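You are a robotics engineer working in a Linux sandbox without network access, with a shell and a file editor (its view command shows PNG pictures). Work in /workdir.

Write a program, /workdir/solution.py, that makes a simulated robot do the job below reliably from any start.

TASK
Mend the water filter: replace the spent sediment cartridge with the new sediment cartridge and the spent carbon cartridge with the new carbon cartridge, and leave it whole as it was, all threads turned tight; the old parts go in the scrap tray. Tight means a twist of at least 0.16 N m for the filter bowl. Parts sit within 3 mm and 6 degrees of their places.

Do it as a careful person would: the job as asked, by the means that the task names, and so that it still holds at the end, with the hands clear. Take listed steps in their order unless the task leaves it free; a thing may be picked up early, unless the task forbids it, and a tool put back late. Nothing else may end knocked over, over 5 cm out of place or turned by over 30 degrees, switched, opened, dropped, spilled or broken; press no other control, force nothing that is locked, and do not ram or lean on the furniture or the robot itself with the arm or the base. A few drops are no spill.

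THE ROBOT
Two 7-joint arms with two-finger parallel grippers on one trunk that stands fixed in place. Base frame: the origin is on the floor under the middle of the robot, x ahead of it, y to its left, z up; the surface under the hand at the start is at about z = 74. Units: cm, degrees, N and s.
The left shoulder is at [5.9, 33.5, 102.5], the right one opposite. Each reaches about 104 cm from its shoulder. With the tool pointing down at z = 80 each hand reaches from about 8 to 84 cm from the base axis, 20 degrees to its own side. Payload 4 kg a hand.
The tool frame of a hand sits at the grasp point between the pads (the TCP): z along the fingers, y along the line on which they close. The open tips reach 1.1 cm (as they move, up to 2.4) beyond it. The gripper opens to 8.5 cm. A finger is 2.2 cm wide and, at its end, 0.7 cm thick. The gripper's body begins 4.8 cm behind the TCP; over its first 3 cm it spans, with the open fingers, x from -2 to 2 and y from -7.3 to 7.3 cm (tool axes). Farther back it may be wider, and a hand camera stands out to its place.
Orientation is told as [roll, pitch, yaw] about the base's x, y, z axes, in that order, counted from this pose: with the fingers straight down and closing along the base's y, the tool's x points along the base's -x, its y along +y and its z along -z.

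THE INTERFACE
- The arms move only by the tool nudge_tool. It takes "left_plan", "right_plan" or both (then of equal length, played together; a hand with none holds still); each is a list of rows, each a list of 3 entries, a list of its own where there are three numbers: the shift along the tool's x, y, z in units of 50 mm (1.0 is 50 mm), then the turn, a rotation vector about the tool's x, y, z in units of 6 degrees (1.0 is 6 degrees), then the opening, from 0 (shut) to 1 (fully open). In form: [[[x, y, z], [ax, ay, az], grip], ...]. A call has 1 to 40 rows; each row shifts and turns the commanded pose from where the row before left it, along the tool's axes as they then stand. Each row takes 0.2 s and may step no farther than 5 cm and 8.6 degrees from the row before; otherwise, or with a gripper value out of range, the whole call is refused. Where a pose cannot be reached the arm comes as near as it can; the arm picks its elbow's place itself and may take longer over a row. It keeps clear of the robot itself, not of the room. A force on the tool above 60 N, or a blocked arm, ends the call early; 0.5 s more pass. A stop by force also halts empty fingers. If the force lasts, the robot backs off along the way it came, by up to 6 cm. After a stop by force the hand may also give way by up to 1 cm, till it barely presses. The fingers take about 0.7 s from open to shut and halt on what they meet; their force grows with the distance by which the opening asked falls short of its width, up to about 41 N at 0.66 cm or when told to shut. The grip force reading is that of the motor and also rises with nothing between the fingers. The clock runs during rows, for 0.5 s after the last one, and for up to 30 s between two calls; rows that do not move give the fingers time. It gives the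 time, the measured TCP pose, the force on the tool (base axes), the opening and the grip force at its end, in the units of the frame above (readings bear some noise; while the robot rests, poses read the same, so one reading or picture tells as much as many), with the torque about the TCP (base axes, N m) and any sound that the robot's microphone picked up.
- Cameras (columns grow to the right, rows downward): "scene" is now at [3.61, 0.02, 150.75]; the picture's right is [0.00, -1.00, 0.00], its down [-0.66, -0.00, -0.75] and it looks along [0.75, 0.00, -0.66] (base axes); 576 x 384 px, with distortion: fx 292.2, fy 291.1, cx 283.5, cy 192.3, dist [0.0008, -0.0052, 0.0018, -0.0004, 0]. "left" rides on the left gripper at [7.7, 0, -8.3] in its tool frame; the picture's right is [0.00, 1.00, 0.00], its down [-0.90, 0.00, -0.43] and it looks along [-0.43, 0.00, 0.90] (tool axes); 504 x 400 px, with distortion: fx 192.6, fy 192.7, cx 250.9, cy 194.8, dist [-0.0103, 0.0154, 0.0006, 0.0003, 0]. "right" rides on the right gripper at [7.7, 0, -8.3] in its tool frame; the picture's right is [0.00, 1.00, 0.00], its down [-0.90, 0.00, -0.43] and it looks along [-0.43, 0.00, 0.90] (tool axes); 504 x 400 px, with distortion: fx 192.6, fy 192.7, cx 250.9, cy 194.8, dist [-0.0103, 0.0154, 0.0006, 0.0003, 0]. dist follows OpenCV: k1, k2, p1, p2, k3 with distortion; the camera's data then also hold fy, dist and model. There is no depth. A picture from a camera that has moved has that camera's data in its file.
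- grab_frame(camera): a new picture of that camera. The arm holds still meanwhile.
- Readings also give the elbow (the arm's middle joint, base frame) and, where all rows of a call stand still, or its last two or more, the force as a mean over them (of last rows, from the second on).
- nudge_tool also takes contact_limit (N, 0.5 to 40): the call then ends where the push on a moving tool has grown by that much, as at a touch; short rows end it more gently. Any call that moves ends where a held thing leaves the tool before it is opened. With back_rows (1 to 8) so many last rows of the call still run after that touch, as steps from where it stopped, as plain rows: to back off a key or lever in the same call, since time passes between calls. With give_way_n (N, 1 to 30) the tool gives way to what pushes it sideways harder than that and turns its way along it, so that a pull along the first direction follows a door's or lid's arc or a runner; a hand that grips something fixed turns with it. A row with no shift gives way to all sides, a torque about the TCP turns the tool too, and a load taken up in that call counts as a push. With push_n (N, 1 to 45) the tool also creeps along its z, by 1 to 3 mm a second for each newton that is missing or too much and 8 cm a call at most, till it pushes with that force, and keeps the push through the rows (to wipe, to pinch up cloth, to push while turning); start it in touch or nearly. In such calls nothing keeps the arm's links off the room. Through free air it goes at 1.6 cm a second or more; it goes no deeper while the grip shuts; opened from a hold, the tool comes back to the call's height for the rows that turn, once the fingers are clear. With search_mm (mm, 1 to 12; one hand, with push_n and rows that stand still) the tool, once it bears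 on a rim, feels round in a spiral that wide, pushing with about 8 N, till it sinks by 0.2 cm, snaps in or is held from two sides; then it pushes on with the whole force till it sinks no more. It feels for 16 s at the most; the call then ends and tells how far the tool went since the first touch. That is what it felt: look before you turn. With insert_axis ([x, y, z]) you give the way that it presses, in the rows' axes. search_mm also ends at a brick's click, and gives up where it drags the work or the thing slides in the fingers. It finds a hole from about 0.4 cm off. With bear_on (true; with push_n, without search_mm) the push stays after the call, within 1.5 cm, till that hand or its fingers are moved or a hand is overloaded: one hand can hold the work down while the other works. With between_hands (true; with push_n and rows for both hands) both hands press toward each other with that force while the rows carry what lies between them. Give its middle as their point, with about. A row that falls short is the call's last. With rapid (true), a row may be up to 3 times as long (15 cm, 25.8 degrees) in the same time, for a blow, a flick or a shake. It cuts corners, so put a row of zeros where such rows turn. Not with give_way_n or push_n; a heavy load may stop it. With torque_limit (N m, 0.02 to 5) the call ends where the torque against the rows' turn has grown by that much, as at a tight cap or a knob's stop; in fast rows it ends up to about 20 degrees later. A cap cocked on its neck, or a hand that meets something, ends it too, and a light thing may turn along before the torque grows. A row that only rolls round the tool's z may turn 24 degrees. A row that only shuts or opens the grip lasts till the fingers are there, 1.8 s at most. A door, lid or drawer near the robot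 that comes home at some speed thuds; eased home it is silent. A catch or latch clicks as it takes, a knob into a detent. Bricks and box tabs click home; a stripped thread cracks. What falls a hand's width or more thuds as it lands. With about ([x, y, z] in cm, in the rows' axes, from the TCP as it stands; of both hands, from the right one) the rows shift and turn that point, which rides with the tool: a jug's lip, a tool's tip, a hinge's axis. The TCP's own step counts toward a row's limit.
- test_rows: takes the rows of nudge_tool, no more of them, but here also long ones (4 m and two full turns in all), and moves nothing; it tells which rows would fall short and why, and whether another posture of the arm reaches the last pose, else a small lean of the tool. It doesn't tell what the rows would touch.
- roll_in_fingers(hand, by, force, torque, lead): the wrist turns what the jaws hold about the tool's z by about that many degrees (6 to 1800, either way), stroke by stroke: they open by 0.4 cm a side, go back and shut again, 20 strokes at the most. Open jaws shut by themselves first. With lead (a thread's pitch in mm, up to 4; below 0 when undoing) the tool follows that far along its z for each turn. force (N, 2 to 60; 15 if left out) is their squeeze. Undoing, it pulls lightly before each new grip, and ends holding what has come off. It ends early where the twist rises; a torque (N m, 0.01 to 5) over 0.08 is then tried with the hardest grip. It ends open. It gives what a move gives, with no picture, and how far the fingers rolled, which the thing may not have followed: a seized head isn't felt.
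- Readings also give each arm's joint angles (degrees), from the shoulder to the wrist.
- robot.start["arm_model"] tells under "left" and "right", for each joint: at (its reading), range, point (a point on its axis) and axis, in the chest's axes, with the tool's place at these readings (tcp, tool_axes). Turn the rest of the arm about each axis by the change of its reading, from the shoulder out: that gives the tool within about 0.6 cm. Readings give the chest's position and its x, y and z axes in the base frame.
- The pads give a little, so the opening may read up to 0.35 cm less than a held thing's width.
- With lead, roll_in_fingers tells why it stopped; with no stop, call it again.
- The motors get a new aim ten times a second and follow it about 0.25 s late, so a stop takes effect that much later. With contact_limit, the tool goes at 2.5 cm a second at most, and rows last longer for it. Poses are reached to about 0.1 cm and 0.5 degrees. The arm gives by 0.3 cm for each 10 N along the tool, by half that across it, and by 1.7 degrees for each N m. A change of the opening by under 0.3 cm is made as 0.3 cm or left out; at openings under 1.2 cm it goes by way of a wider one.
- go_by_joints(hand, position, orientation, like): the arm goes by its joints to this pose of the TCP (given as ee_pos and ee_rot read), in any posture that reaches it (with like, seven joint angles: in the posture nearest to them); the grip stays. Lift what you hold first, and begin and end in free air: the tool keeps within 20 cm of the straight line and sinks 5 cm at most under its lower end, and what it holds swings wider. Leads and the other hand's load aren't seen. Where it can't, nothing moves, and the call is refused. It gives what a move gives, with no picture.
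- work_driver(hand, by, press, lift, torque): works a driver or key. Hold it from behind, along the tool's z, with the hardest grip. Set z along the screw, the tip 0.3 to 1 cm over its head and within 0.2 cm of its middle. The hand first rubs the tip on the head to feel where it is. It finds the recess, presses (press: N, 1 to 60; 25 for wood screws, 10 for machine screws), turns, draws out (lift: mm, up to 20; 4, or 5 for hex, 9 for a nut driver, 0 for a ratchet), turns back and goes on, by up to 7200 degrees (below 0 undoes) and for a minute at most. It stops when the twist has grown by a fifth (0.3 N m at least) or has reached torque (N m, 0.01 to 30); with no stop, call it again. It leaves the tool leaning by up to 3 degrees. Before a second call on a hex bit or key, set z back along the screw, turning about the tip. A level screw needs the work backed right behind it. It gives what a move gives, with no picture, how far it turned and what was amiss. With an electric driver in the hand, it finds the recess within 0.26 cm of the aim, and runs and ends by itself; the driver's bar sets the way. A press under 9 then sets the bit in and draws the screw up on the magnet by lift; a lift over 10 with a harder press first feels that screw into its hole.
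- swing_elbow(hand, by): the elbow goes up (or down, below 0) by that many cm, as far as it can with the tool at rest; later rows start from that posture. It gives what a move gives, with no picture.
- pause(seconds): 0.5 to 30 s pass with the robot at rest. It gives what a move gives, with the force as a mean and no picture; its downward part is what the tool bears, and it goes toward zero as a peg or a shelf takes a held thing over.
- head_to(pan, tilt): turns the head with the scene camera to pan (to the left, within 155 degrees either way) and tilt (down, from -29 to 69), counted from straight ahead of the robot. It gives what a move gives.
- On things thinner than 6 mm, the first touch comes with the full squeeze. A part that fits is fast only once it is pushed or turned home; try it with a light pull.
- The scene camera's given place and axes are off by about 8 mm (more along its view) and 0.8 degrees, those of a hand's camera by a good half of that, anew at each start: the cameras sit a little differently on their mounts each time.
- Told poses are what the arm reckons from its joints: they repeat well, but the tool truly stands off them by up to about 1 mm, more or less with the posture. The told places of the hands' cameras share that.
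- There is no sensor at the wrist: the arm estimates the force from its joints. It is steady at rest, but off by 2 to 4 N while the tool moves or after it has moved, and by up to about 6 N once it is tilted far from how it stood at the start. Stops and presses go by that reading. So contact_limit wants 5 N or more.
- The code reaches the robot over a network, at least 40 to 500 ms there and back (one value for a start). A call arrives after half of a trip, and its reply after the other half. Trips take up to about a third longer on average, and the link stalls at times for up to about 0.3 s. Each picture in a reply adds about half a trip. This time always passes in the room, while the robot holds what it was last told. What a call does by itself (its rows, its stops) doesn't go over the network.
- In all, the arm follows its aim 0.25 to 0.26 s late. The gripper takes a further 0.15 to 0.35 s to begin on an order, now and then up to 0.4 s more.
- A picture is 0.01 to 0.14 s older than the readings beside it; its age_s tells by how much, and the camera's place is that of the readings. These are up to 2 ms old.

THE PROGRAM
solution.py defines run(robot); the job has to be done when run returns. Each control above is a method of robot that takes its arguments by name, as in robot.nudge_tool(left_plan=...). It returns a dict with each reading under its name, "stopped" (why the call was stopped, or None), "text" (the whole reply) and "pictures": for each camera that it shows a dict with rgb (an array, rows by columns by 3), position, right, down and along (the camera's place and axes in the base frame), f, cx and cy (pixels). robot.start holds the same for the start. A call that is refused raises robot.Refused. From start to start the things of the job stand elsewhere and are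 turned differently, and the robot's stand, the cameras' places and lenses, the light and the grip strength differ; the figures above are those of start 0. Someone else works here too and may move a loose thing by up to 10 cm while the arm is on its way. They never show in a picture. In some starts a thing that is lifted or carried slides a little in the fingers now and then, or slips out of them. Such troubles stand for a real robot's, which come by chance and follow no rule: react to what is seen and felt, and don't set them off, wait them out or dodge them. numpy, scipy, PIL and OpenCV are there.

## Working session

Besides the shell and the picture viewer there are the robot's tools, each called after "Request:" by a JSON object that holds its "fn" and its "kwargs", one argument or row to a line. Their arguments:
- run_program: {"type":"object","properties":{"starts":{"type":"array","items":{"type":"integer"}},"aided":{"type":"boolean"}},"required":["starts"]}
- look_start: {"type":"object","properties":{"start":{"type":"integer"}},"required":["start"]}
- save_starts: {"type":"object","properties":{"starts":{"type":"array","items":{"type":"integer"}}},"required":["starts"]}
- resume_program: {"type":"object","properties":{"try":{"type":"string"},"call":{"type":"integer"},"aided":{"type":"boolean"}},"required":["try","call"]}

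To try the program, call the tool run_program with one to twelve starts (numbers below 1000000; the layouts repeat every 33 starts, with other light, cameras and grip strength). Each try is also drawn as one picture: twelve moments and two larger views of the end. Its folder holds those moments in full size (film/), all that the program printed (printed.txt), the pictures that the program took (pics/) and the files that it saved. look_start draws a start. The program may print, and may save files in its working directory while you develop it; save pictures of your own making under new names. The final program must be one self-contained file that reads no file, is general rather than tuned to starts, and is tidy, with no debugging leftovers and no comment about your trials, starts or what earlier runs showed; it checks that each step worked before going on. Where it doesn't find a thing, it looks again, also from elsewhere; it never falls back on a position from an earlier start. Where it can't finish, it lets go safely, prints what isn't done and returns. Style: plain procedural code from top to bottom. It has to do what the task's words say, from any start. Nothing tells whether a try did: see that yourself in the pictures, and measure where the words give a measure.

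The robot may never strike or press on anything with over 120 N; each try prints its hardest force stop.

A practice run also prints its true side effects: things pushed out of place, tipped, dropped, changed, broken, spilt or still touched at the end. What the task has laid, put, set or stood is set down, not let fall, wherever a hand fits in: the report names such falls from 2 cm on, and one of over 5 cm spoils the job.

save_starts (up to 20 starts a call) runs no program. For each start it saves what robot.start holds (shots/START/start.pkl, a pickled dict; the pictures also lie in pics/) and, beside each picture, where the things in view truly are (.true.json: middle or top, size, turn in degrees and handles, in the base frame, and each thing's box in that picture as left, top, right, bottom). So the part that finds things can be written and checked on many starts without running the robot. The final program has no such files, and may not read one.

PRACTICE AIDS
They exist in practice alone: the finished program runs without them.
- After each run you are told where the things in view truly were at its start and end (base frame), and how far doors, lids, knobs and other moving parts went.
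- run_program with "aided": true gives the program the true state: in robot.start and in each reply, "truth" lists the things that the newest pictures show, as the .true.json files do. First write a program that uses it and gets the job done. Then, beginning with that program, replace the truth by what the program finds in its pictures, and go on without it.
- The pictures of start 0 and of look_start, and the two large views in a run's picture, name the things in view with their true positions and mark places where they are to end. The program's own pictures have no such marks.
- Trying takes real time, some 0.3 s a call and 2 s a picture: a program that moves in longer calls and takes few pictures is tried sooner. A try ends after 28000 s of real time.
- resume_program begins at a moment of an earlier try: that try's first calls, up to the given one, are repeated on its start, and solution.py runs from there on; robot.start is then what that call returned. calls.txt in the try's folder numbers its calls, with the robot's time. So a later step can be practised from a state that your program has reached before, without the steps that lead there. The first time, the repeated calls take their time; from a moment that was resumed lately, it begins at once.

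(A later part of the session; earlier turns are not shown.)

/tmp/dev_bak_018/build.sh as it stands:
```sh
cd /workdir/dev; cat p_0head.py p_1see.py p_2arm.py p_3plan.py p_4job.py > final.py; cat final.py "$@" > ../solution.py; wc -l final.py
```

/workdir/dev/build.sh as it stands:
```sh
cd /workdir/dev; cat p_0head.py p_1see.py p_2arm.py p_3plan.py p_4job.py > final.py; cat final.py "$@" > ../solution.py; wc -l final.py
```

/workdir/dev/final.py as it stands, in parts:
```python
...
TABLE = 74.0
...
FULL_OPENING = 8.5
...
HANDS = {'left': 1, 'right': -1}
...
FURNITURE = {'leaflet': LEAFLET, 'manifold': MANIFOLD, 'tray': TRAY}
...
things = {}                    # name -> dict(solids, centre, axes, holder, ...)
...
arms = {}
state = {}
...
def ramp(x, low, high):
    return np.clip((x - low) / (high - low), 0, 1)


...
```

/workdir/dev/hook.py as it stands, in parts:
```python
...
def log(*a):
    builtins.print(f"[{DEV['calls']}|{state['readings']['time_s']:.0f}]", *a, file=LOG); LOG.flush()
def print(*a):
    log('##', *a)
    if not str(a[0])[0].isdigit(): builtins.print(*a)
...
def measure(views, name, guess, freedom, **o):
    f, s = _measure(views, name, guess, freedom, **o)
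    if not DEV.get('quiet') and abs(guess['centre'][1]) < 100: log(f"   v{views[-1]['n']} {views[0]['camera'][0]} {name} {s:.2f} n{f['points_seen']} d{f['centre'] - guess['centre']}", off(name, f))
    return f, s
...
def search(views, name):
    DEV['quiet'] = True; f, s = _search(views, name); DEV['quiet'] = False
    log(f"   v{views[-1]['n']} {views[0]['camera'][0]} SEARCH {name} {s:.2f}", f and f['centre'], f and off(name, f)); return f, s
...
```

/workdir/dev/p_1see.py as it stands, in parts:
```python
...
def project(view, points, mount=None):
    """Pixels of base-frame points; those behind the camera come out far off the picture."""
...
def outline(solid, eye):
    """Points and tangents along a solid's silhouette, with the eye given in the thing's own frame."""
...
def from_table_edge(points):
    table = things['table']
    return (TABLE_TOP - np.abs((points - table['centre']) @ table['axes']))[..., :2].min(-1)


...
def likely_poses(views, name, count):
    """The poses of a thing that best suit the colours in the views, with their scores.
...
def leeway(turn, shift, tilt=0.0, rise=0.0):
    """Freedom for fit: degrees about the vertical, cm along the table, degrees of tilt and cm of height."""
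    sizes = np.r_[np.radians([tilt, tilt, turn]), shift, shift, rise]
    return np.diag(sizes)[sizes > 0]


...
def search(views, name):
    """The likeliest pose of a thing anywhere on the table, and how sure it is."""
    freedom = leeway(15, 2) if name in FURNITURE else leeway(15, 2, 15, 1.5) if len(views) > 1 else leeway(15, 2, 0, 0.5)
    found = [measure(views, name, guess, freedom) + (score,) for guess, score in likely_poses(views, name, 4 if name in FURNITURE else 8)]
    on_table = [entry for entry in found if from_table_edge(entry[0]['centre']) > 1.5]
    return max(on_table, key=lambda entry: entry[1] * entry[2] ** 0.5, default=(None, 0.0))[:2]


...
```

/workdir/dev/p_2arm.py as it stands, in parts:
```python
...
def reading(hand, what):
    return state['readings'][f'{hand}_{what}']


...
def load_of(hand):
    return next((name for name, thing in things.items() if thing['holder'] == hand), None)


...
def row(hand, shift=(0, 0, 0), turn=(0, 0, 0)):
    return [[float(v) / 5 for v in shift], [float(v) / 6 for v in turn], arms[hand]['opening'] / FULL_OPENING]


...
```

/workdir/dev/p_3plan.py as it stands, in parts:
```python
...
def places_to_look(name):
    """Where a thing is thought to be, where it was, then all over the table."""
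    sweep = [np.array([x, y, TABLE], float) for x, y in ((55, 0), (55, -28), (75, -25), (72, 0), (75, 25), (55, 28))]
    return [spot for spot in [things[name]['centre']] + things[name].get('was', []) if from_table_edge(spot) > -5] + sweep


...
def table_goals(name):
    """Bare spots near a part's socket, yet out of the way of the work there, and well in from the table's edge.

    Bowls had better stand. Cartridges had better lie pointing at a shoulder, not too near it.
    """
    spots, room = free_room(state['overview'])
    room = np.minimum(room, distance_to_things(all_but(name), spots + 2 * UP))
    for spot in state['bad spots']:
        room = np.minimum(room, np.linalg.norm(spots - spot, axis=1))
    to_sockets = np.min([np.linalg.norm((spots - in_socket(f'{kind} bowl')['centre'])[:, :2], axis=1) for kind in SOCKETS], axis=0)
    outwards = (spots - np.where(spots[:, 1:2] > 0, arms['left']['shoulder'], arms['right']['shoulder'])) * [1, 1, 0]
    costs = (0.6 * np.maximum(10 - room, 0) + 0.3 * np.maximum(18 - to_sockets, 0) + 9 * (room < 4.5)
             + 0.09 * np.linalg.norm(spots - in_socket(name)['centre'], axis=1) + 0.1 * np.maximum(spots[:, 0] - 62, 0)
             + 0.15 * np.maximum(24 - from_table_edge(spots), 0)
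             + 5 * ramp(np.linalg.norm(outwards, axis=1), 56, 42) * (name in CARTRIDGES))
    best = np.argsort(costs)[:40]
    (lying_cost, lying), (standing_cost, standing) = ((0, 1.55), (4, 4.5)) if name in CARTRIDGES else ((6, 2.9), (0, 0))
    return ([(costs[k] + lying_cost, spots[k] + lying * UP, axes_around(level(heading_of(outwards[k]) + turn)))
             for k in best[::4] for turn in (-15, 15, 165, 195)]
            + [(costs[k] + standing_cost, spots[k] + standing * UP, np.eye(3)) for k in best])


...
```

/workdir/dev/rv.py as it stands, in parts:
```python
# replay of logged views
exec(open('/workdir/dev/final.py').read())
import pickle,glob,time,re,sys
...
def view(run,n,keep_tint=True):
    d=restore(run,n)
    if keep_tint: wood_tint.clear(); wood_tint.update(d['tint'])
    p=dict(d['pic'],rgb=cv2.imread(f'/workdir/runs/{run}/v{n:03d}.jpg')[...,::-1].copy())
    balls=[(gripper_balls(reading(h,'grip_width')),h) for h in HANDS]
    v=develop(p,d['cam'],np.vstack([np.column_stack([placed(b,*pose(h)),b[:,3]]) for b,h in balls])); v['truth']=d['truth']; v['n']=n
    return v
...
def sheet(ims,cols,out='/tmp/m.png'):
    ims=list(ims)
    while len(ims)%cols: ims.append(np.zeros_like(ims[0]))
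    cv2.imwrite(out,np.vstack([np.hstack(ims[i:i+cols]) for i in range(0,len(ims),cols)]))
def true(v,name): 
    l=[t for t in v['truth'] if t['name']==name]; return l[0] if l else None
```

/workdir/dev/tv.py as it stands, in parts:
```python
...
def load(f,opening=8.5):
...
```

```bash
cd /workdir/dev && cat > /tmp/e.py <<'E'
import sys; sys.path.insert(0,'/workdir/dev'); from ed import *
rep("0.1 * np.maximum(spots[:, 0] - 62, 0)","0.25 * np.maximum(spots[:, 0] - 62, 0)")
rep("    best = np.argsort(costs)[:40]\n","    best = np.argsort(costs)[np.r_[0:20, 20:260:8]]\n")
rep("for k in best[::4] for","for k in best[::5] for")
E
python3 /tmp/e.py && sh build.sh hook.py && cat > t10.py <<'E'
# true vs false candidates in hand searches
exec(open('rv.py').read())
def truth_of(truth,name,c):
    key = {'manifold': 'filter manifold', 'tray': 'scrap'}.get(name, 'filter bowl' if 'bowl' in name else name + ' cartridge')
    l = [t for t in truth if t['name'] == key]
    return min(l, key=lambda t: np.linalg.norm(np.array(t.get('centre', t.get('top'))) - c)) if l else None
T=[];F=[]
for f in sorted(glob.glob('/workdir/runs/02[012]_*/log.txt')):
    run=f.split('/')[-2]; cnt={}
    for l in open(f):
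        m=re.search(r' v(\d+) ([lr]) SEARCH ([a-z ]+) ([\d.]+) ',l)
        if not m or m[3] in FURNITURE: continue
        n,name=int(m[1]),m[3]; cnt[name]=cnt.get(name,0)+1
        if cnt[name]>(30 if run in('022_start11','022_start3') else 2): continue
        vs=[view(run,i) for i in (n-1,n)]
        truth=sum((v['truth'] for v in vs),[])
        for g,sc in likely_poses(vs,name,8):
            fnd,s=measure(vs,name,g,leeway(15,2,15,1.5))
            if s<0.45 or from_table_edge(fnd['centre'])<1.5: continue
            c=fnd['centre']+(4.88*fnd['axes'][:,2] if 'bowl' in name else 0); t=truth_of(truth,name,c)
            sc/=1-0.35*ramp(np.linalg.norm((g['centre']-things[name]['centre'])[:2]),7,20)
            e=np.linalg.norm(c-t['centre']) if t else 99
            (T if e<0.6 else F).append((run,n,name,round(s,2),round(float(sc),2),int(fnd['points_seen']),round(float(e),1),fnd['centre'].round(1).tolist(),round(float(from_table_edge(fnd['centre'])),1)))
best={}
for x in T: best[x[:3]]=max(best.get(x[:3],x),x,key=lambda y:y[3]*y[4]**.5)
print(len(best)); [print('T',*x) for x in sorted(best.values(),key=lambda y:y[3]*y[4]**.5)[:12]]
print(len(F)); [print('F',*x) for x in sorted(F,key=lambda y:-y[3])[:30]]
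E
python3 t10.py
```

```text
1581 final.py
78
T 021_start26 65 carbon bowl 0.7 0.49 164 0.1 [46.2, 6.7, 74.1] 13.7
T 022_start30 36 sediment bowl 0.71 0.5 164 0.1 [50.3, 25.0, 74.0] 12.8
T 020_start23 13 new sediment 0.74 0.47 114 0.2 [76.9, -9.9, 79.4] 30.4
T 021_start23 13 new sediment 0.75 0.5 114 0.2 [76.9, -10.0, 79.5] 30.4
T 020_start0 76 carbon bowl 0.74 0.53 164 0.1 [56.6, 27.1, 74.0] 10.1
T 022_start28 36 sediment bowl 0.79 0.48 164 0.1 [41.8, 8.8, 74.0] 9.3
T 022_start14 36 sediment bowl 0.79 0.5 164 0.1 [58.4, 27.5, 74.0] 16.9
T 021_start22 41 sediment bowl 0.82 0.48 164 0.1 [50.4, 19.7, 74.0] 7.9
T 022_start11 73 spent carbon 0.74 0.6 98 0.2 [64.4, 31.3, 76.0] 25.7
T 022_start11 142 spent carbon 0.78 0.59 101 0.5 [64.4, 31.1, 75.9] 26.9
T 022_start11 85 spent carbon 0.8 0.6 108 0.2 [64.4, 31.4, 76.1] 25.6
T 022_start11 104 spent carbon 0.81 0.59 109 0.2 [64.4, 31.4, 76.0] 25.6
124
F 022_start11 110 spent carbon 0.93 0.53 57 1.6 [64.6, 33.1, 76.4] 23.9
F 022_start11 87 spent carbon 0.91 0.54 57 1.7 [64.6, 33.2, 76.3] 23.8
F 022_start3 15 new carbon 0.88 0.27 52 5.2 [81.7, -26.5, 75.7] 40.2
F 022_start2 71 spent carbon 0.77 0.47 71 2.2 [66.8, 34.9, 75.6] 28.1
F 020_start32 15 new carbon 0.75 0.68 114 2.5 [76.5, -42.8, 77.1] 24.2
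F 022_start20 13 new sediment 0.75 0.61 24 27.4 [49.1, 4.5, 75.1] 16.6
F 022_start30 15 new carbon 0.75 0.59 114 2.5 [60.7, -36.4, 74.7] 20.6
F 022_start11 133 spent carbon 0.74 0.38 106 0.8 [64.4, 30.7, 75.8] 26.3
F 022_start3 15 new carbon 0.74 0.38 80 1.3 [77.8, -26.6, 75.5] 36.3
F 022_start2 71 spent carbon 0.73 0.6 74 2.0 [66.3, 30.8, 75.8] 29.8
F 022_start11 73 spent carbon 0.72 0.39 97 0.8 [64.5, 30.7, 75.7] 26.3
F 022_start11 97 spent carbon 0.72 0.48 93 3.3 [65.0, 30.1, 78.9] 26.9
F 022_start11 85 spent carbon 0.7 0.38 104 0.9 [64.3, 30.7, 76.1] 26.3
F 022_start11 122 spent carbon 0.7 0.47 93 4.0 [65.1, 29.9, 79.5] 27.1
F 021_start1 13 new sediment 0.68 0.68 57 28.9 [40.6, -4.1, 75.0] 3.1
F 021_start24 15 new carbon 0.68 0.34 74 4.8 [73.8, -27.8, 75.4] 39.7
F 022_start11 112 spent carbon 0.68 0.5 68 42.0 [41.1, -3.4, 75.7] 3.6
F 022_start11 75 spent carbon 0.67 0.56 86 1.8 [64.8, 32.4, 77.4] 24.6
F 020_start24 15 new carbon 0.66 0.35 74 4.8 [73.9, -27.7, 75.5] 39.6
F 021_start9 15 new carbon 0.66 0.47 115 1.2 [65.4, -29.1, 75.1] 22.9
F 022_start11 15 new carbon 0.65 0.71 114 2.3 [56.1, -41.2, 76.3] 18.6
F 022_start11 110 spent carbon 0.65 0.27 37 24.2 [41.1, 25.0, 75.5] 3.6
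F 022_start17 13 new sediment 0.65 0.64 114 3.3 [62.4, -17.1, 76.7] 20.9
F 022_start11 15 new carbon 0.64 0.65 114 2.4 [56.9, -37.1, 74.4] 19.4
F 022_start11 87 spent carbon 0.64 0.29 36 24.3 [41.1, 24.9, 75.5] 3.6
F 022_start30 15 new carbon 0.64 0.73 114 2.1 [59.9, -32.1, 76.1] 22.4
F 021_start8 13 new sediment 0.63 0.41 116 2.7 [63.4, -22.5, 75.8] 20.9
F 020_start23 17 new carbon 0.62 0.6 114 3.4 [67.4, -25.5, 77.2] 20.9
F 020_start32 55 new carbon 0.61 0.7 114 2.0 [71.2, -46.3, 75.9] 20.7
F 021_start22 13 new sediment 0.61 0.56 114 1.5 [73.4, -16.3, 74.8] 30.9
```

```bash
cd /workdir/dev && cat > /tmp/e.py <<'E'
import sys; sys.path.insert(0,'/workdir/dev'); from ed import *
rep('''    found = [measure(views, name, guess, freedom) + (score,) for guess, score in likely_poses(views, name, 4 if name in FURNITURE else 8)]
    on_table = [entry for entry in found if from_table_edge(entry[0]['centre']) > 1.5]
    return max(on_table, key=lambda entry: entry[1] * entry[2] ** 0.5, default=(None, 0.0))[:2]''',
'''    fits = []
    for guess, score in likely_poses(views, name, 4 if name in FURNITURE else 8):
        found, sure = measure(views, name, guess, freedom)
        fits.append((found, sure * ramp(from_table_edge(found['centre']), -2, 6), score))
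    return max(fits, key=lambda entry: entry[1] * entry[2] ** 0.5, default=(None, 0.0))[:2]''')
rep('''    """The likeliest pose of a thing anywhere on the table, and how sure it is."""''','''    """The likeliest pose of a thing anywhere on the table, and how sure it is. The table's edge can mimic an outline."""''')
rep('''    return [spot for spot in [things[name]['centre']] + things[name].get('was', []) if from_table_edge(spot) > -5] + sweep''',
'''    known = [spot for spot in [things[name]['centre']] + things[name].get('was', []) if from_table_edge(spot) > -5]
    return known + list(np.roll(sweep, state['setbacks'], axis=0))''')
rep("sweep = [np.array([x, y, TABLE], float) for x, y in ((55, 0), (55, -28), (75, -25), (72, 0), (75, 25), (55, 28))]",
    "sweep = [(x, y, TABLE) for x, y in ((55, 0), (55, -28), (75, -25), (72, 0), (75, 25), (55, 28))]")
E
python3 /tmp/e.py && sh build.sh hook.py && cat > a9.py <<'E'
exec(open('rv.py').read())
ims=[]
for f in sorted(glob.glob('/workdir/runs/02[12]_*/log.txt')):
    run=f.split('/')[-2]; L=open(f).read()
    for blk in L.split('##'):
        m=re.search(r'take the (new \w+)',blk.split('\n')[0])
        if m and 'tilt 90/90' in blk:
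            n=int(re.findall(r' v(\d+) ',blk)[-1]); v=view(run,n); th=things[m[1]]
            p=project(v,th['centre']+np.outer([-4.5,4.5],th['axes'][:,2])); ln=np.linalg.norm(p[1]-p[0]); im=cv2.imread(f'/workdir/runs/{run}/v{n:03d}.jpg')
            M=cv2.getRotationMatrix2D(tuple(p.mean(0)),np.degrees(np.arctan2(*(p[1]-p[0])[::-1])),300/ln); M[:,2]+=np.array([210,100])-p.mean(0)
            c=cv2.warpAffine(im,M,(420,200),flags=cv2.INTER_CUBIC); c=(255*(c/255.)**(0.55 if 'carbon' in m[1] else 1.2)).astype(np.uint8); ims.append((ln,m[1],c))
sel=[]
for nm in ('new sediment','new carbon'): sel+=[x[2] for x in sorted([x for x in ims if x[1]==nm],key=lambda x:-x[0])[:6]]
sheet(sel,3)
E
python3 a9.py; python3 - <<'E'
import json,glob,collections
c=collections.Counter()
for f in glob.glob('/workdir/shots/*/pics/000_scene.true.json'):
    d=json.load(open(f)); d=d if isinstance(d,list) else d.get('things',d)
    for t in d:
        if 'cartridge' in t['name'] and 'board' not in t['name']: c[t['name'],t.get('tilt')]+=1
print(sorted(c.items())); print([t for t in d if 'new sed' in t['name']])
E
```

```text
1584 final.py
[(('new carbon cartridge', 0), 12), (('new carbon cartridge', 90), 21), (('new sediment cartridge', 0), 16), (('new sediment cartridge', 62), 1), (('new sediment cartridge', 90), 16), (('spent carbon cartridge', 0), 33), (('spent sediment cartridge', 0), 33)]
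[{'name': 'new sediment cartridge', 'centre': [55.5, -20.4, 77.4], 'size': [3.1, 2.9, 9.0], 'yaw': 172.0, 'tilt': 62, 'foot_top_z': [73.5, 81.4], 'box': [324, 193, 353, 206]}]
```

View /tmp/m.png

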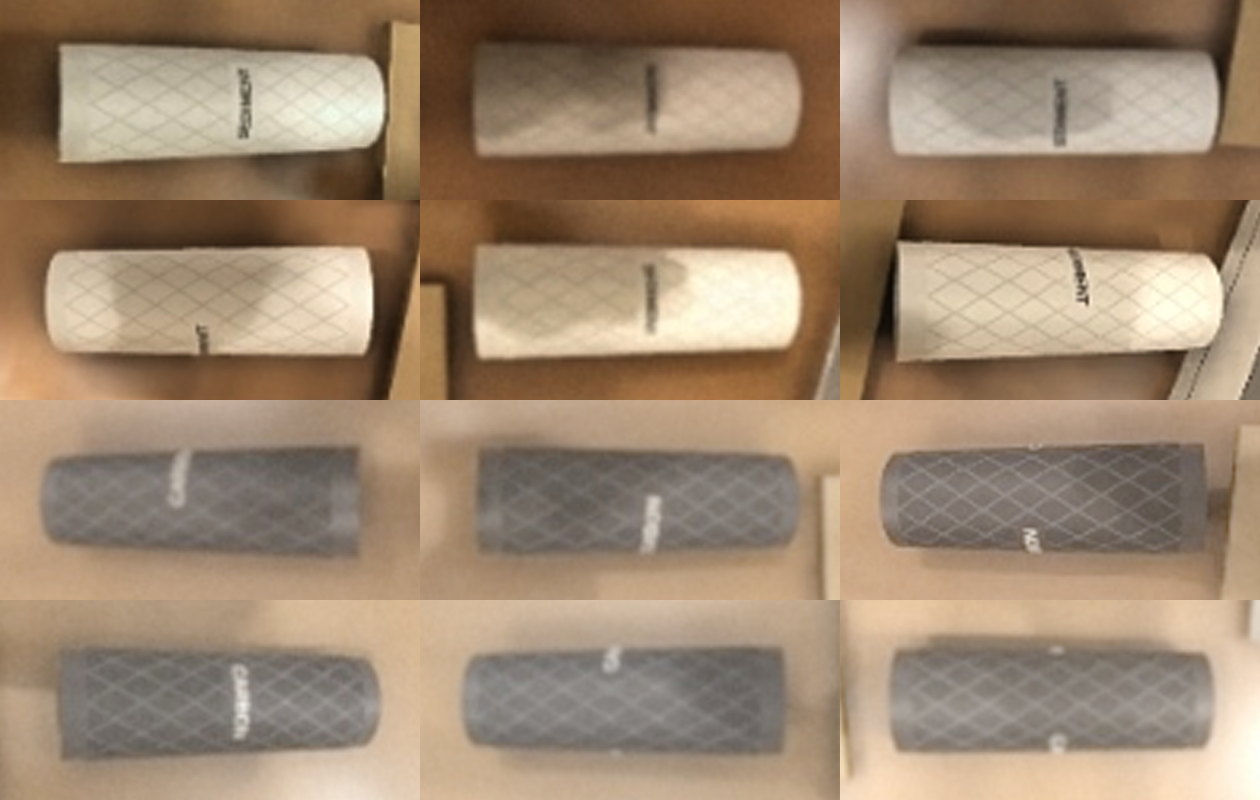

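```bash
cd /workdir/dev && cat > inj.py <<'E'
# ---- dev: drop the load at random moments
import os
RNG = np.random.default_rng(int.from_bytes(os.urandom(4), 'little')); DROPS = set(RNG.choice(np.arange(2, 62), 3, replace=False).tolist()); DEV['loaded'] = 0
_cmd3 = command
def command(control, **k):
    hand = next((h for h in HANDS if f'{h}_plan' in k and load_of(h)), None)
    if control == 'nudge_tool' and hand and arms[hand]['opening'] == 0:
        DEV['loaded'] += 1
        if DEV['loaded'] in DROPS:
            nm = load_of(hand); log('## INJECT', nm, things[nm]['centre']); builtins.print('    inject', nm, things[nm]['centre'].round())
            w = (reading(hand, 'grip_width') + 0.9) / FULL_OPENING
            state['robot'].nudge_tool(**{f'{hand}_plan': [[[0, 0, 0], [0, 0, 0], w]] * 3})
            _cmd3('nudge_tool', **{f'{hand}_plan': [row(hand)] * 2})
    return _cmd3(control, **k)
E
sh build.sh hook.py inj.py
```

```text
1584 final.py
```

Request:
{"fn": "run_program", "kwargs": {
  "starts": [38,40,44,48,49,51,62,64,36,60],
  "aided": true
}}

```text
start 38: the program ran to its end; ended at 1033 s after 564 calls; force stops 0; side effects: tf sediment old was dropped, not set down; picture: runs/023_start38/film.png
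truly, at the start (base frame, cm): filter manifold middle [63.9, -2.0, 77.1], turned -71.0 degrees; new sediment cartridge middle [79.9, -6.7, 75.5], turned -73.0 degrees; new carbon cartridge middle [62.3, -23.7, 75.5], turned 97.0 degrees; filter bowl middle [62.1, 3.2, 83.5], turned -71.0 degrees; filter bowl middle [65.6, -7.2, 83.5], turned -71.0 degrees; spent sediment cartridge middle [62.1, 3.2, 82.9], turned -71.0 degrees; spent carbon cartridge middle [65.6, -7.2, 82.9], turned -71.0 degrees; scrap top [78.3, 30.1, 74.4], turned -106.0 degrees; cartridge board middle [73.6, -25.6, 74.7], turned -77.0 degrees
truly, at the end (base frame, cm): filter manifold middle [63.9, -2.1, 77.1], turned -71.0 degrees; new sediment cartridge middle [62.2, 3.2, 82.9], turned 66.0 degrees; new carbon cartridge middle [65.7, -7.2, 82.9], turned -90.0 degrees; filter bowl middle [62.1, 3.1, 83.5], turned 18.0 degrees; filter bowl middle [65.7, -7.3, 83.5], turned 30.0 degrees; spent sediment cartridge middle [80.5, 30.1, 75.9], turned 161.0 degrees; spent carbon cartridge middle [75.6, 30.9, 75.9], turned 164.0 degrees; scrap top [78.3, 30.1, 74.4], turned -106.0 degrees; cartridge board middle [73.6, -25.6, 74.7], turned -77.0 degrees; scrap tray middle [78.3, 30.1, 75.7], turned -106.0 degrees
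    inject spent sediment [81. 29. 91.]
    the spent sediment slipped out of the fingers
    the new sediment slipped out of the fingers
    inject sediment bowl [60. 21. 76.]
    inject spent carbon [73. 17. 96.]
    the spent carbon slipped out of the fingers
    the carbon bowl is not where it was
    the carbon bowl slipped out of the fingers
cpu 36 elbows 40.59 41.89 j2 14.1

start 40: the program ran to its end; ended at 857 s after 500 calls; force stops 0; side effects: none; picture: runs/023_start40/film.png
truly, at the start (base frame, cm): filter manifold middle [55.1, 10.5, 77.1], turned -104.0 degrees; new sediment cartridge middle [53.2, -11.8, 75.5], turned -93.0 degrees; new carbon cartridge middle [56.0, -29.1, 75.5], turned -9.0 degrees; filter bowl middle [56.4, 15.8, 83.5], turned -104.0 degrees; filter bowl middle [53.7, 5.1, 83.5], turned -104.0 degrees; spent sediment cartridge middle [56.4, 15.8, 82.9], turned -104.0 degrees; spent carbon cartridge middle [53.7, 5.1, 82.9], turned -104.0 degrees; scrap top [68.2, 39.5, 74.4], turned -91.0 degrees; cartridge board middle [63.0, -16.0, 74.7], turned -90.0 degrees; scrap tray middle [68.2, 39.5, 75.7], turned -91.0 degrees
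truly, at the end (base frame, cm): filter manifold middle [54.4, 10.0, 77.1], turned -105.0 degrees; new sediment cartridge middle [55.8, 15.3, 82.9], turned 78.0 degrees; new carbon cartridge middle [53.0, 4.6, 82.9], turned 27.0 degrees; filter bowl middle [55.8, 15.3, 83.5], turned 32.0 degrees; filter bowl middle [53.0, 4.7, 83.5], turned 44.0 degrees; spent sediment cartridge middle [70.8, 39.0, 75.9], turned -16.0 degrees; spent carbon cartridge middle [65.5, 39.7, 75.9], turned 180.0 degrees; scrap top [68.2, 40.0, 74.4], turned -92.0 degrees; scrap tray middle [68.2, 40.0, 75.7], turned -92.0 degrees; cartridge board middle [63.0, -16.0, 74.7], turned -90.0 degrees
    inject spent carbon [62. 22. 96.]
    the spent carbon slipped out of the fingers
    inject new carbon [54.  5. 85.]
    inject carbon bowl [54.  5. 82.]
cpu 26 elbows 50.99 35.9 j2 14.8

start 44: the program ran to its end; ended at 901 s after 533 calls; force stops 0; side effects: tf sediment old was dropped, not set down; picture: runs/023_start44/film.png
truly, at the start (base frame, cm): filter manifold middle [57.6, 4.0, 77.1], turned -95.0 degrees; new sediment cartridge middle [66.8, -11.4, 75.5], turned 170.0 degrees; new carbon cartridge middle [56.4, -39.2, 75.5], turned -11.0 degrees; filter bowl middle [58.1, 9.5, 83.5], turned -95.0 degrees; filter bowl middle [57.0, -1.5, 83.5], turned -95.0 degrees; spent sediment cartridge middle [58.1, 9.5, 82.9], turned -95.0 degrees; spent carbon cartridge middle [57.0, -1.5, 82.9], turned -95.0 degrees; scrap top [66.9, 31.1, 74.4], turned -84.0 degrees; cartridge board middle [61.9, -25.5, 74.7], turned -94.0 degrees; scrap tray middle [66.9, 31.1, 75.7], turned -84.0 degrees
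truly, at the end (base frame, cm): 
    inject spent sediment [67. 23. 95.]
    the spent sediment slipped out of the fingers
    inject new sediment [58.  9. 85.]
    inject new sediment [59. 10. 86.]
cpu 29 elbows 51.89 45.8 j2 9.2

start 48: the program ran to its end; ended at 1058 s after 612 calls; force stops 0; side effects: none; picture: runs/023_start48/film.png
truly, at the start (base frame, cm): filter manifold middle [53.1, 8.1, 77.1], turned -71.0 degrees; new sediment cartridge middle [62.2, -7.5, 75.5], turned 173.0 degrees; new carbon cartridge middle [60.6, -28.1, 79.3], turned 14.0 degrees; filter bowl middle [51.3, 13.3, 83.5], turned -71.0 degrees; filter bowl middle [54.9, 2.9, 83.5], turned -71.0 degrees; spent sediment cartridge middle [51.3, 13.3, 82.9], turned -71.0 degrees; spent carbon cartridge middle [54.9, 2.9, 82.9], turned -71.0 degrees; scrap top [64.7, 36.1, 74.4], turned -87.0 degrees; cartridge board middle [58.0, -21.0, 74.7], turned -90.0 degrees; scrap tray middle [64.7, 36.1, 75.7], turned -87.0 degrees; water filter leaflet middle [82.4, 0.6, 87.3], turned -94.0 degrees
truly, at the end (base frame, cm): 
    inject spent carbon [62. 26. 95.]
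    the spent carbon slipped out of the fingers
    inject spent carbon [62. 16. 90.]
    the spent carbon slipped out of the fingers
    inject carbon bowl [55.  3. 82.]
    the fingers missed the carbon bowl
cpu 37 elbows 43.91 38.52 j2 10.5

start 49: the program ran to its end; ended at 1124 s after 553 calls; force stops 0; side effects: none; picture: runs/023_start49/film.png
truly, at the start (base frame, cm): filter manifold middle [65.4, 10.3, 77.1], turned -25.0 degrees; new sediment cartridge middle [73.6, -9.6, 79.3], turned -110.0 degrees; new carbon cartridge middle [80.7, -28.5, 75.5], turned 32.0 degrees; filter bowl middle [60.4, 12.6, 83.5], turned -25.0 degrees; filter bowl middle [70.4, 7.9, 83.5], turned -25.0 degrees; spent sediment cartridge middle [60.4, 12.6, 82.9], turned -25.0 degrees; spent carbon cartridge middle [70.4, 7.9, 82.9], turned -25.0 degrees; scrap top [77.6, 39.1, 74.4], turned -103.0 degrees; scrap tray middle [77.6, 39.1, 75.7], turned -103.0 degrees
truly, at the end (base frame, cm): filter manifold middle [65.4, 10.3, 77.1], turned -25.0 degrees; new sediment cartridge middle [60.4, 12.6, 82.9], turned -87.0 degrees; new carbon cartridge middle [70.3, 7.9, 82.9], turned -59.0 degrees; filter bowl middle [60.4, 12.6, 83.5], turned 116.0 degrees; filter bowl middle [70.4, 7.9, 83.5], turned 112.0 degrees; spent sediment cartridge middle [80.3, 37.6, 75.9], turned 153.0 degrees; spent carbon cartridge middle [76.2, 41.5, 75.9], turned -28.0 degrees; scrap top [77.6, 39.1, 74.4], turned -103.0 degrees; scrap tray middle [77.6, 39.1, 75.7], turned -103.0 degrees
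    inject carbon bowl [60. -7. 89.]
    the carbon bowl slipped out of the fingers
    inject new carbon [ 81. -28.  78.]
    the new carbon slipped out of the fingers
    inject new carbon [70.  8. 94.]
    the new carbon slipped out of the fingers
cpu 28 elbows 47.0 50.59 j2 5.8

start 51: the program ran to its end; ended at 1015 s after 585 calls; force stops 0; side effects: none; picture: runs/023_start51/film.png
truly, at the start (base frame, cm): filter manifold middle [65.4, -8.6, 77.1], turned -127.0 degrees; new sediment cartridge middle [70.0, -44.8, 78.5], turned -25.0 degrees; new carbon cartridge middle [83.3, -40.0, 75.5], turned -84.0 degrees; filter bowl middle [68.7, -4.2, 83.5], turned -127.0 degrees; filter bowl middle [62.1, -13.0, 83.5], turned -127.0 degrees; spent sediment cartridge middle [68.7, -4.2, 82.9], turned -127.0 degrees; spent carbon cartridge middle [62.1, -13.0, 82.9], turned -127.0 degrees; scrap top [77.0, 17.0, 74.4], turned -90.0 degrees; cartridge board middle [74.0, -34.6, 74.7], turned -87.0 degrees; scrap tray middle [77.0, 17.0, 75.7], turned -90.0 degrees
truly, at the end (base frame, cm): filter manifold middle [65.4, -8.5, 77.1], turned -127.0 degrees; new sediment cartridge middle [68.7, -4.1, 82.9], turned 13.0 degrees; new carbon cartridge middle [62.1, -13.0, 82.9], turned -65.0 degrees; filter bowl middle [68.7, -4.1, 83.5], turned -18.0 degrees; filter bowl middle [62.1, -12.9, 83.5], turned 22.0 degrees; spent sediment cartridge middle [78.2, 20.9, 75.9], turned 105.0 degrees; spent carbon cartridge middle [77.4, 13.7, 75.9], turned -90.0 degrees; scrap top [77.0, 16.9, 74.4], turned -90.0 degrees; cartridge board middle [74.0, -34.6, 74.7], turned -87.0 degrees; scrap tray middle [77.0, 16.9, 75.7], turned -90.0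 degrees
    the sediment bowl slipped out of the fingers
    inject spent sediment [69. -4. 85.]
    inject sediment bowl [69. -4. 82.]
    the sediment bowl slipped out of the fingers
    the new carbon slipped out of the fingers
    inject carbon bowl [ 62. -13.  89.]
    the carbon bowl slipped out of the fingers
cpu 33 elbows 35.72 50.3 j2 13.3

start 62: the program ran to its end; ended at 878 s after 486 calls; force stops 0; side effects: none; picture: runs/023_start62/film.png
truly, at the start (base frame, cm): filter manifold middle [49.0, 1.1, 77.1], turned -73.0 degrees; new sediment cartridge middle [53.6, -22.0, 79.3], turned 44.0 degrees; new carbon cartridge middle [66.3, -23.9, 75.5], turned 107.0 degrees; filter bowl middle [47.3, 6.4, 83.5], turned -73.0 degrees; filter bowl middle [50.6, -4.1, 83.5], turned -73.0 degrees; spent sediment cartridge middle [47.3, 6.4, 82.9], turned -73.0 degrees; spent carbon cartridge middle [50.6, -4.1, 82.9], turned -73.0 degrees; scrap top [63.9, 29.3, 74.4], turned -88.0 degrees; cartridge board middle [57.5, -26.1, 74.7], turned -83.0 degrees; scrap tray middle [63.9, 29.3, 75.7], turned -88.0 degrees; water filter leaflet middle [81.7, -5.3, 87.3], turned -83.0 degrees
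truly, at the end (base frame, cm): filter manifold middle [49.0, 1.1, 77.1], turned -73.0 degrees; new sediment cartridge middle [47.3, 6.4, 82.9], turned 83.0 degrees; new carbon cartridge middle [50.7, -4.1, 82.9], turned 65.0 degrees; filter bowl middle [47.3, 6.4, 83.5], turned 78.0 degrees; filter bowl middle [50.6, -4.1, 83.5], turned 70.0 degrees; spent sediment cartridge middle [66.9, 28.5, 75.9], turned -13.0 degrees; spent carbon cartridge middle [61.4, 30.7, 75.9], turned -179.0 degrees; scrap top [63.9, 29.3, 74.4], turned -88.0 degrees; cartridge board middle [57.5, -26.1, 74.7], turned -83.0 degrees; scrap tray middle [63.9, 29.3, 75.7], turned -88.0 degrees
    inject new sediment [47.  6. 94.]
    the new sediment slipped out of the fingers
    inject carbon bowl [51. -4. 89.]
    the carbon bowl slipped out of the fingers
cpu 29 elbows 38.31 45.11 j2 13.3

start 64: the program ran to its end; ended at 1117 s after 531 calls; force stops 0; side effects: tf carbon old was dropped, not set down; picture: runs/023_start64/film.png
truly, at the start (base frame, cm): filter manifold middle [56.4, 5.0, 77.1], turned -92.0 degrees; new sediment cartridge middle [68.1, -12.7, 78.5], turned 168.0 degrees; new carbon cartridge middle [62.9, -24.2, 79.3], turned -84.0 degrees; filter bowl middle [56.6, 10.5, 83.5], turned -92.0 degrees; filter bowl middle [56.3, -0.5, 83.5], turned -92.0 degrees; spent sediment cartridge middle [56.6, 10.5, 82.9], turned -92.0 degrees; spent carbon cartridge middle [56.3, -0.5, 82.9], turned -92.0 degrees; scrap top [67.3, 31.0, 74.4], turned -57.0 degrees; cartridge board middle [62.6, -20.4, 74.7], turned -84.0 degrees; scrap tray middle [67.3, 31.0, 75.7], turned -57.0 degrees
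truly, at the end (base frame, cm): filter manifold middle [56.4, 5.0, 77.1], turned -92.0 degrees; new sediment cartridge middle [56.6, 10.5, 82.9], turned -178.0 degrees; new carbon cartridge middle [56.2, -0.6, 82.9], turned -54.0 degrees; filter bowl middle [56.6, 10.5, 83.5], turned 57.0 degrees; filter bowl middle [56.2, -0.5, 83.5], turned 59.0 degrees; spent sediment cartridge middle [69.5, 33.6, 75.9], turned 34.0 degrees; spent carbon cartridge middle [67.3, 30.1, 75.9], turned -155.0 degrees; scrap top [67.3, 30.9, 74.4], turned -57.0 degrees; scrap tray middle [67.3, 30.9, 75.7], turned -57.0 degrees; cartridge board middle [62.6, -20.4, 74.7], turned -84.0 degrees
    inject new sediment [57. 10. 85.]
    inject new sediment [57. 10. 86.]
    inject spent carbon [67. 30. 91.]
    the spent carbon slipped out of the fingers
    the carbon bowl is not where it was
cpu 31 elbows 53.7 39.7 j2 8.7

start 36: the program ran to its end; ended at 1002 s after 534 calls; force stops 0; side effects: none; picture: runs/023_start36/film.png
truly, at the start (base frame, cm): filter manifold middle [60.0, -4.6, 77.1], turned -102.0 degrees; new sediment cartridge middle [64.5, -29.6, 79.3], turned 172.0 degrees; new carbon cartridge middle [76.6, -26.7, 75.5], turned 93.0 degrees; filter bowl middle [61.2, 0.8, 83.5], turned -102.0 degrees; filter bowl middle [58.8, -10.0, 83.5], turned -102.0 degrees; spent sediment cartridge middle [61.2, 0.8, 82.9], turned -102.0 degrees; spent carbon cartridge middle [58.8, -10.0, 82.9], turned -102.0 degrees; scrap top [72.2, 24.4, 74.4], turned -60.0 degrees; cartridge board middle [68.0, -31.0, 74.7], turned -90.0 degrees; scrap tray middle [72.2, 24.4, 75.7], turned -60.0 degrees
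truly, at the end (base frame, cm): 
    inject sediment bowl [61.  1. 82.]
    the fingers missed the sediment bowl
    inject new carbon [ 59. -10.  94.]
    the new carbon slipped out of the fingers
cpu 29 elbows 36.38 41.1 j2 14.1

start 60: the program ran to its end; ended at 1230 s after 653 calls; force stops 0; side effects: none; picture: runs/023_start60/film.png
truly, at the start (base frame, cm): filter manifold middle [53.8, -9.6, 77.1], turned -91.0 degrees; new sediment cartridge middle [67.8, -36.4, 75.5], turned 92.0 degrees; new carbon cartridge middle [61.6, -42.8, 79.3], turned 173.0 degrees; filter bowl middle [53.9, -4.1, 83.5], turned -91.0 degrees; filter bowl middle [53.7, -15.1, 83.5], turned -91.0 degrees; spent sediment cartridge middle [53.9, -4.1, 82.9], turned -91.0 degrees; spent carbon cartridge middle [53.7, -15.1, 82.9], turned -91.0 degrees; scrap top [62.0, 17.0, 74.4], turned -90.0 degrees; scrap tray middle [62.0, 17.0, 75.7], turned -90.0 degrees; cartridge board middle [58.0, -36.0, 74.7], turned -90.0 degrees; water filter leaflet middle [81.8, -8.5, 87.3], turned -89.0 degrees
truly, at the end (base frame, cm): filter manifold middle [53.5, -10.1, 77.1], turned -92.0 degrees; new sediment cartridge middle [53.6, -4.6, 82.9], turned 52.0 degrees; new carbon cartridge middle [53.3, -15.6, 82.9], turned -144.0 degrees; filter bowl middle [53.6, -4.6, 83.5], turned -9.0 degrees; filter bowl middle [53.3, -15.6, 83.5], turned -14.0 degrees; spent sediment cartridge middle [64.5, 16.6, 75.9], turned 165.0 degrees; spent carbon cartridge middle [58.5, 16.5, 75.9], turned -15.0 degrees; scrap top [62.0, 17.0, 74.4], turned -90.0 degrees; cartridge board middle [58.0, -36.0, 74.7], turned -90.0 degrees; scrap tray middle [62.0, 17.0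, 75.7], turned -90.0 degrees
    the sediment bowl slipped out of the fingers
    the new sediment slipped out of the fingers
    the sediment bowl is not where it was
    inject carbon bowl [ 54. -15.  82.]
    inject carbon bowl [ 54. -15.  87.]
    the carbon bowl slipped out of the fingers
    inject new carbon [ 53. -16.  94.]
    the new carbon slipped out of the fingers
cpu 42 elbows 45.9 49.32 j2 13.5
```

```bash
cd /workdir/dev; ls; wc -l p_*.py; cat build.sh; cat inj.py
```

```text
a1.py
a2.py
a3.py
a4.py
a5.py
a6.py
a7.py
a8.py
a9.py
ba.py
ba2.py
build.sh
chk.py
e1.py
e2.py
e3.py
e4.py
e5.py
e6.py
e7.py
e8.py
e9.py
ed.py
el.py
exlib.py
exlib2.py
final.py
fl.py
hook.py
ih.py
ih2.py
inj.py
kin.py
lay.py
lg.sh
mont.py
o.txt
p_0head.py
p_1see.py
p_2arm.py
p_3plan.py
p_4job.py
pr.sh
rv.py
stats.py
t.py
t1.py
t10.py
t2.py
t3.py
t4.py
t5.py
t6.py
t7.py
t8.py
t9.py
tb.py
tv.py
x1.py
x2.py
  153 p_0head.py
  356 p_1see.py
  347 p_2arm.py
  301 p_3plan.py
  427 p_4job.py
 1584 total
cd /workdir/dev; cat p_0head.py p_1see.py p_2arm.py p_3plan.py p_4job.py > final.py; cat final.py "$@" > ../solution.py; wc -l final.py
# ---- dev: drop the load at random moments
import os
RNG = np.random.default_rng(int.from_bytes(os.urandom(4), 'little')); DROPS = set(RNG.choice(np.arange(2, 62), 3, replace=False).tolist()); DEV['loaded'] = 0
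_cmd3 = command
def command(control, **k):
    hand = next((h for h in HANDS if f'{h}_plan' in k and load_of(h)), None)
    if control == 'nudge_tool' and hand and arms[hand]['opening'] == 0:
        DEV['loaded'] += 1
        if DEV['loaded'] in DROPS:
            nm = load_of(hand); log('## INJECT', nm, things[nm]['centre']); builtins.print('    inject', nm, things[nm]['centre'].round())
            w = (reading(hand, 'grip_width') + 0.9) / FULL_OPENING
            state['robot'].nudge_tool(**{f'{hand}_plan': [[[0, 0, 0], [0, 0, 0], w]] * 3})
            _cmd3('nudge_tool', **{f'{hand}_plan': [row(hand)] * 2})
    return _cmd3(control, **k)
```

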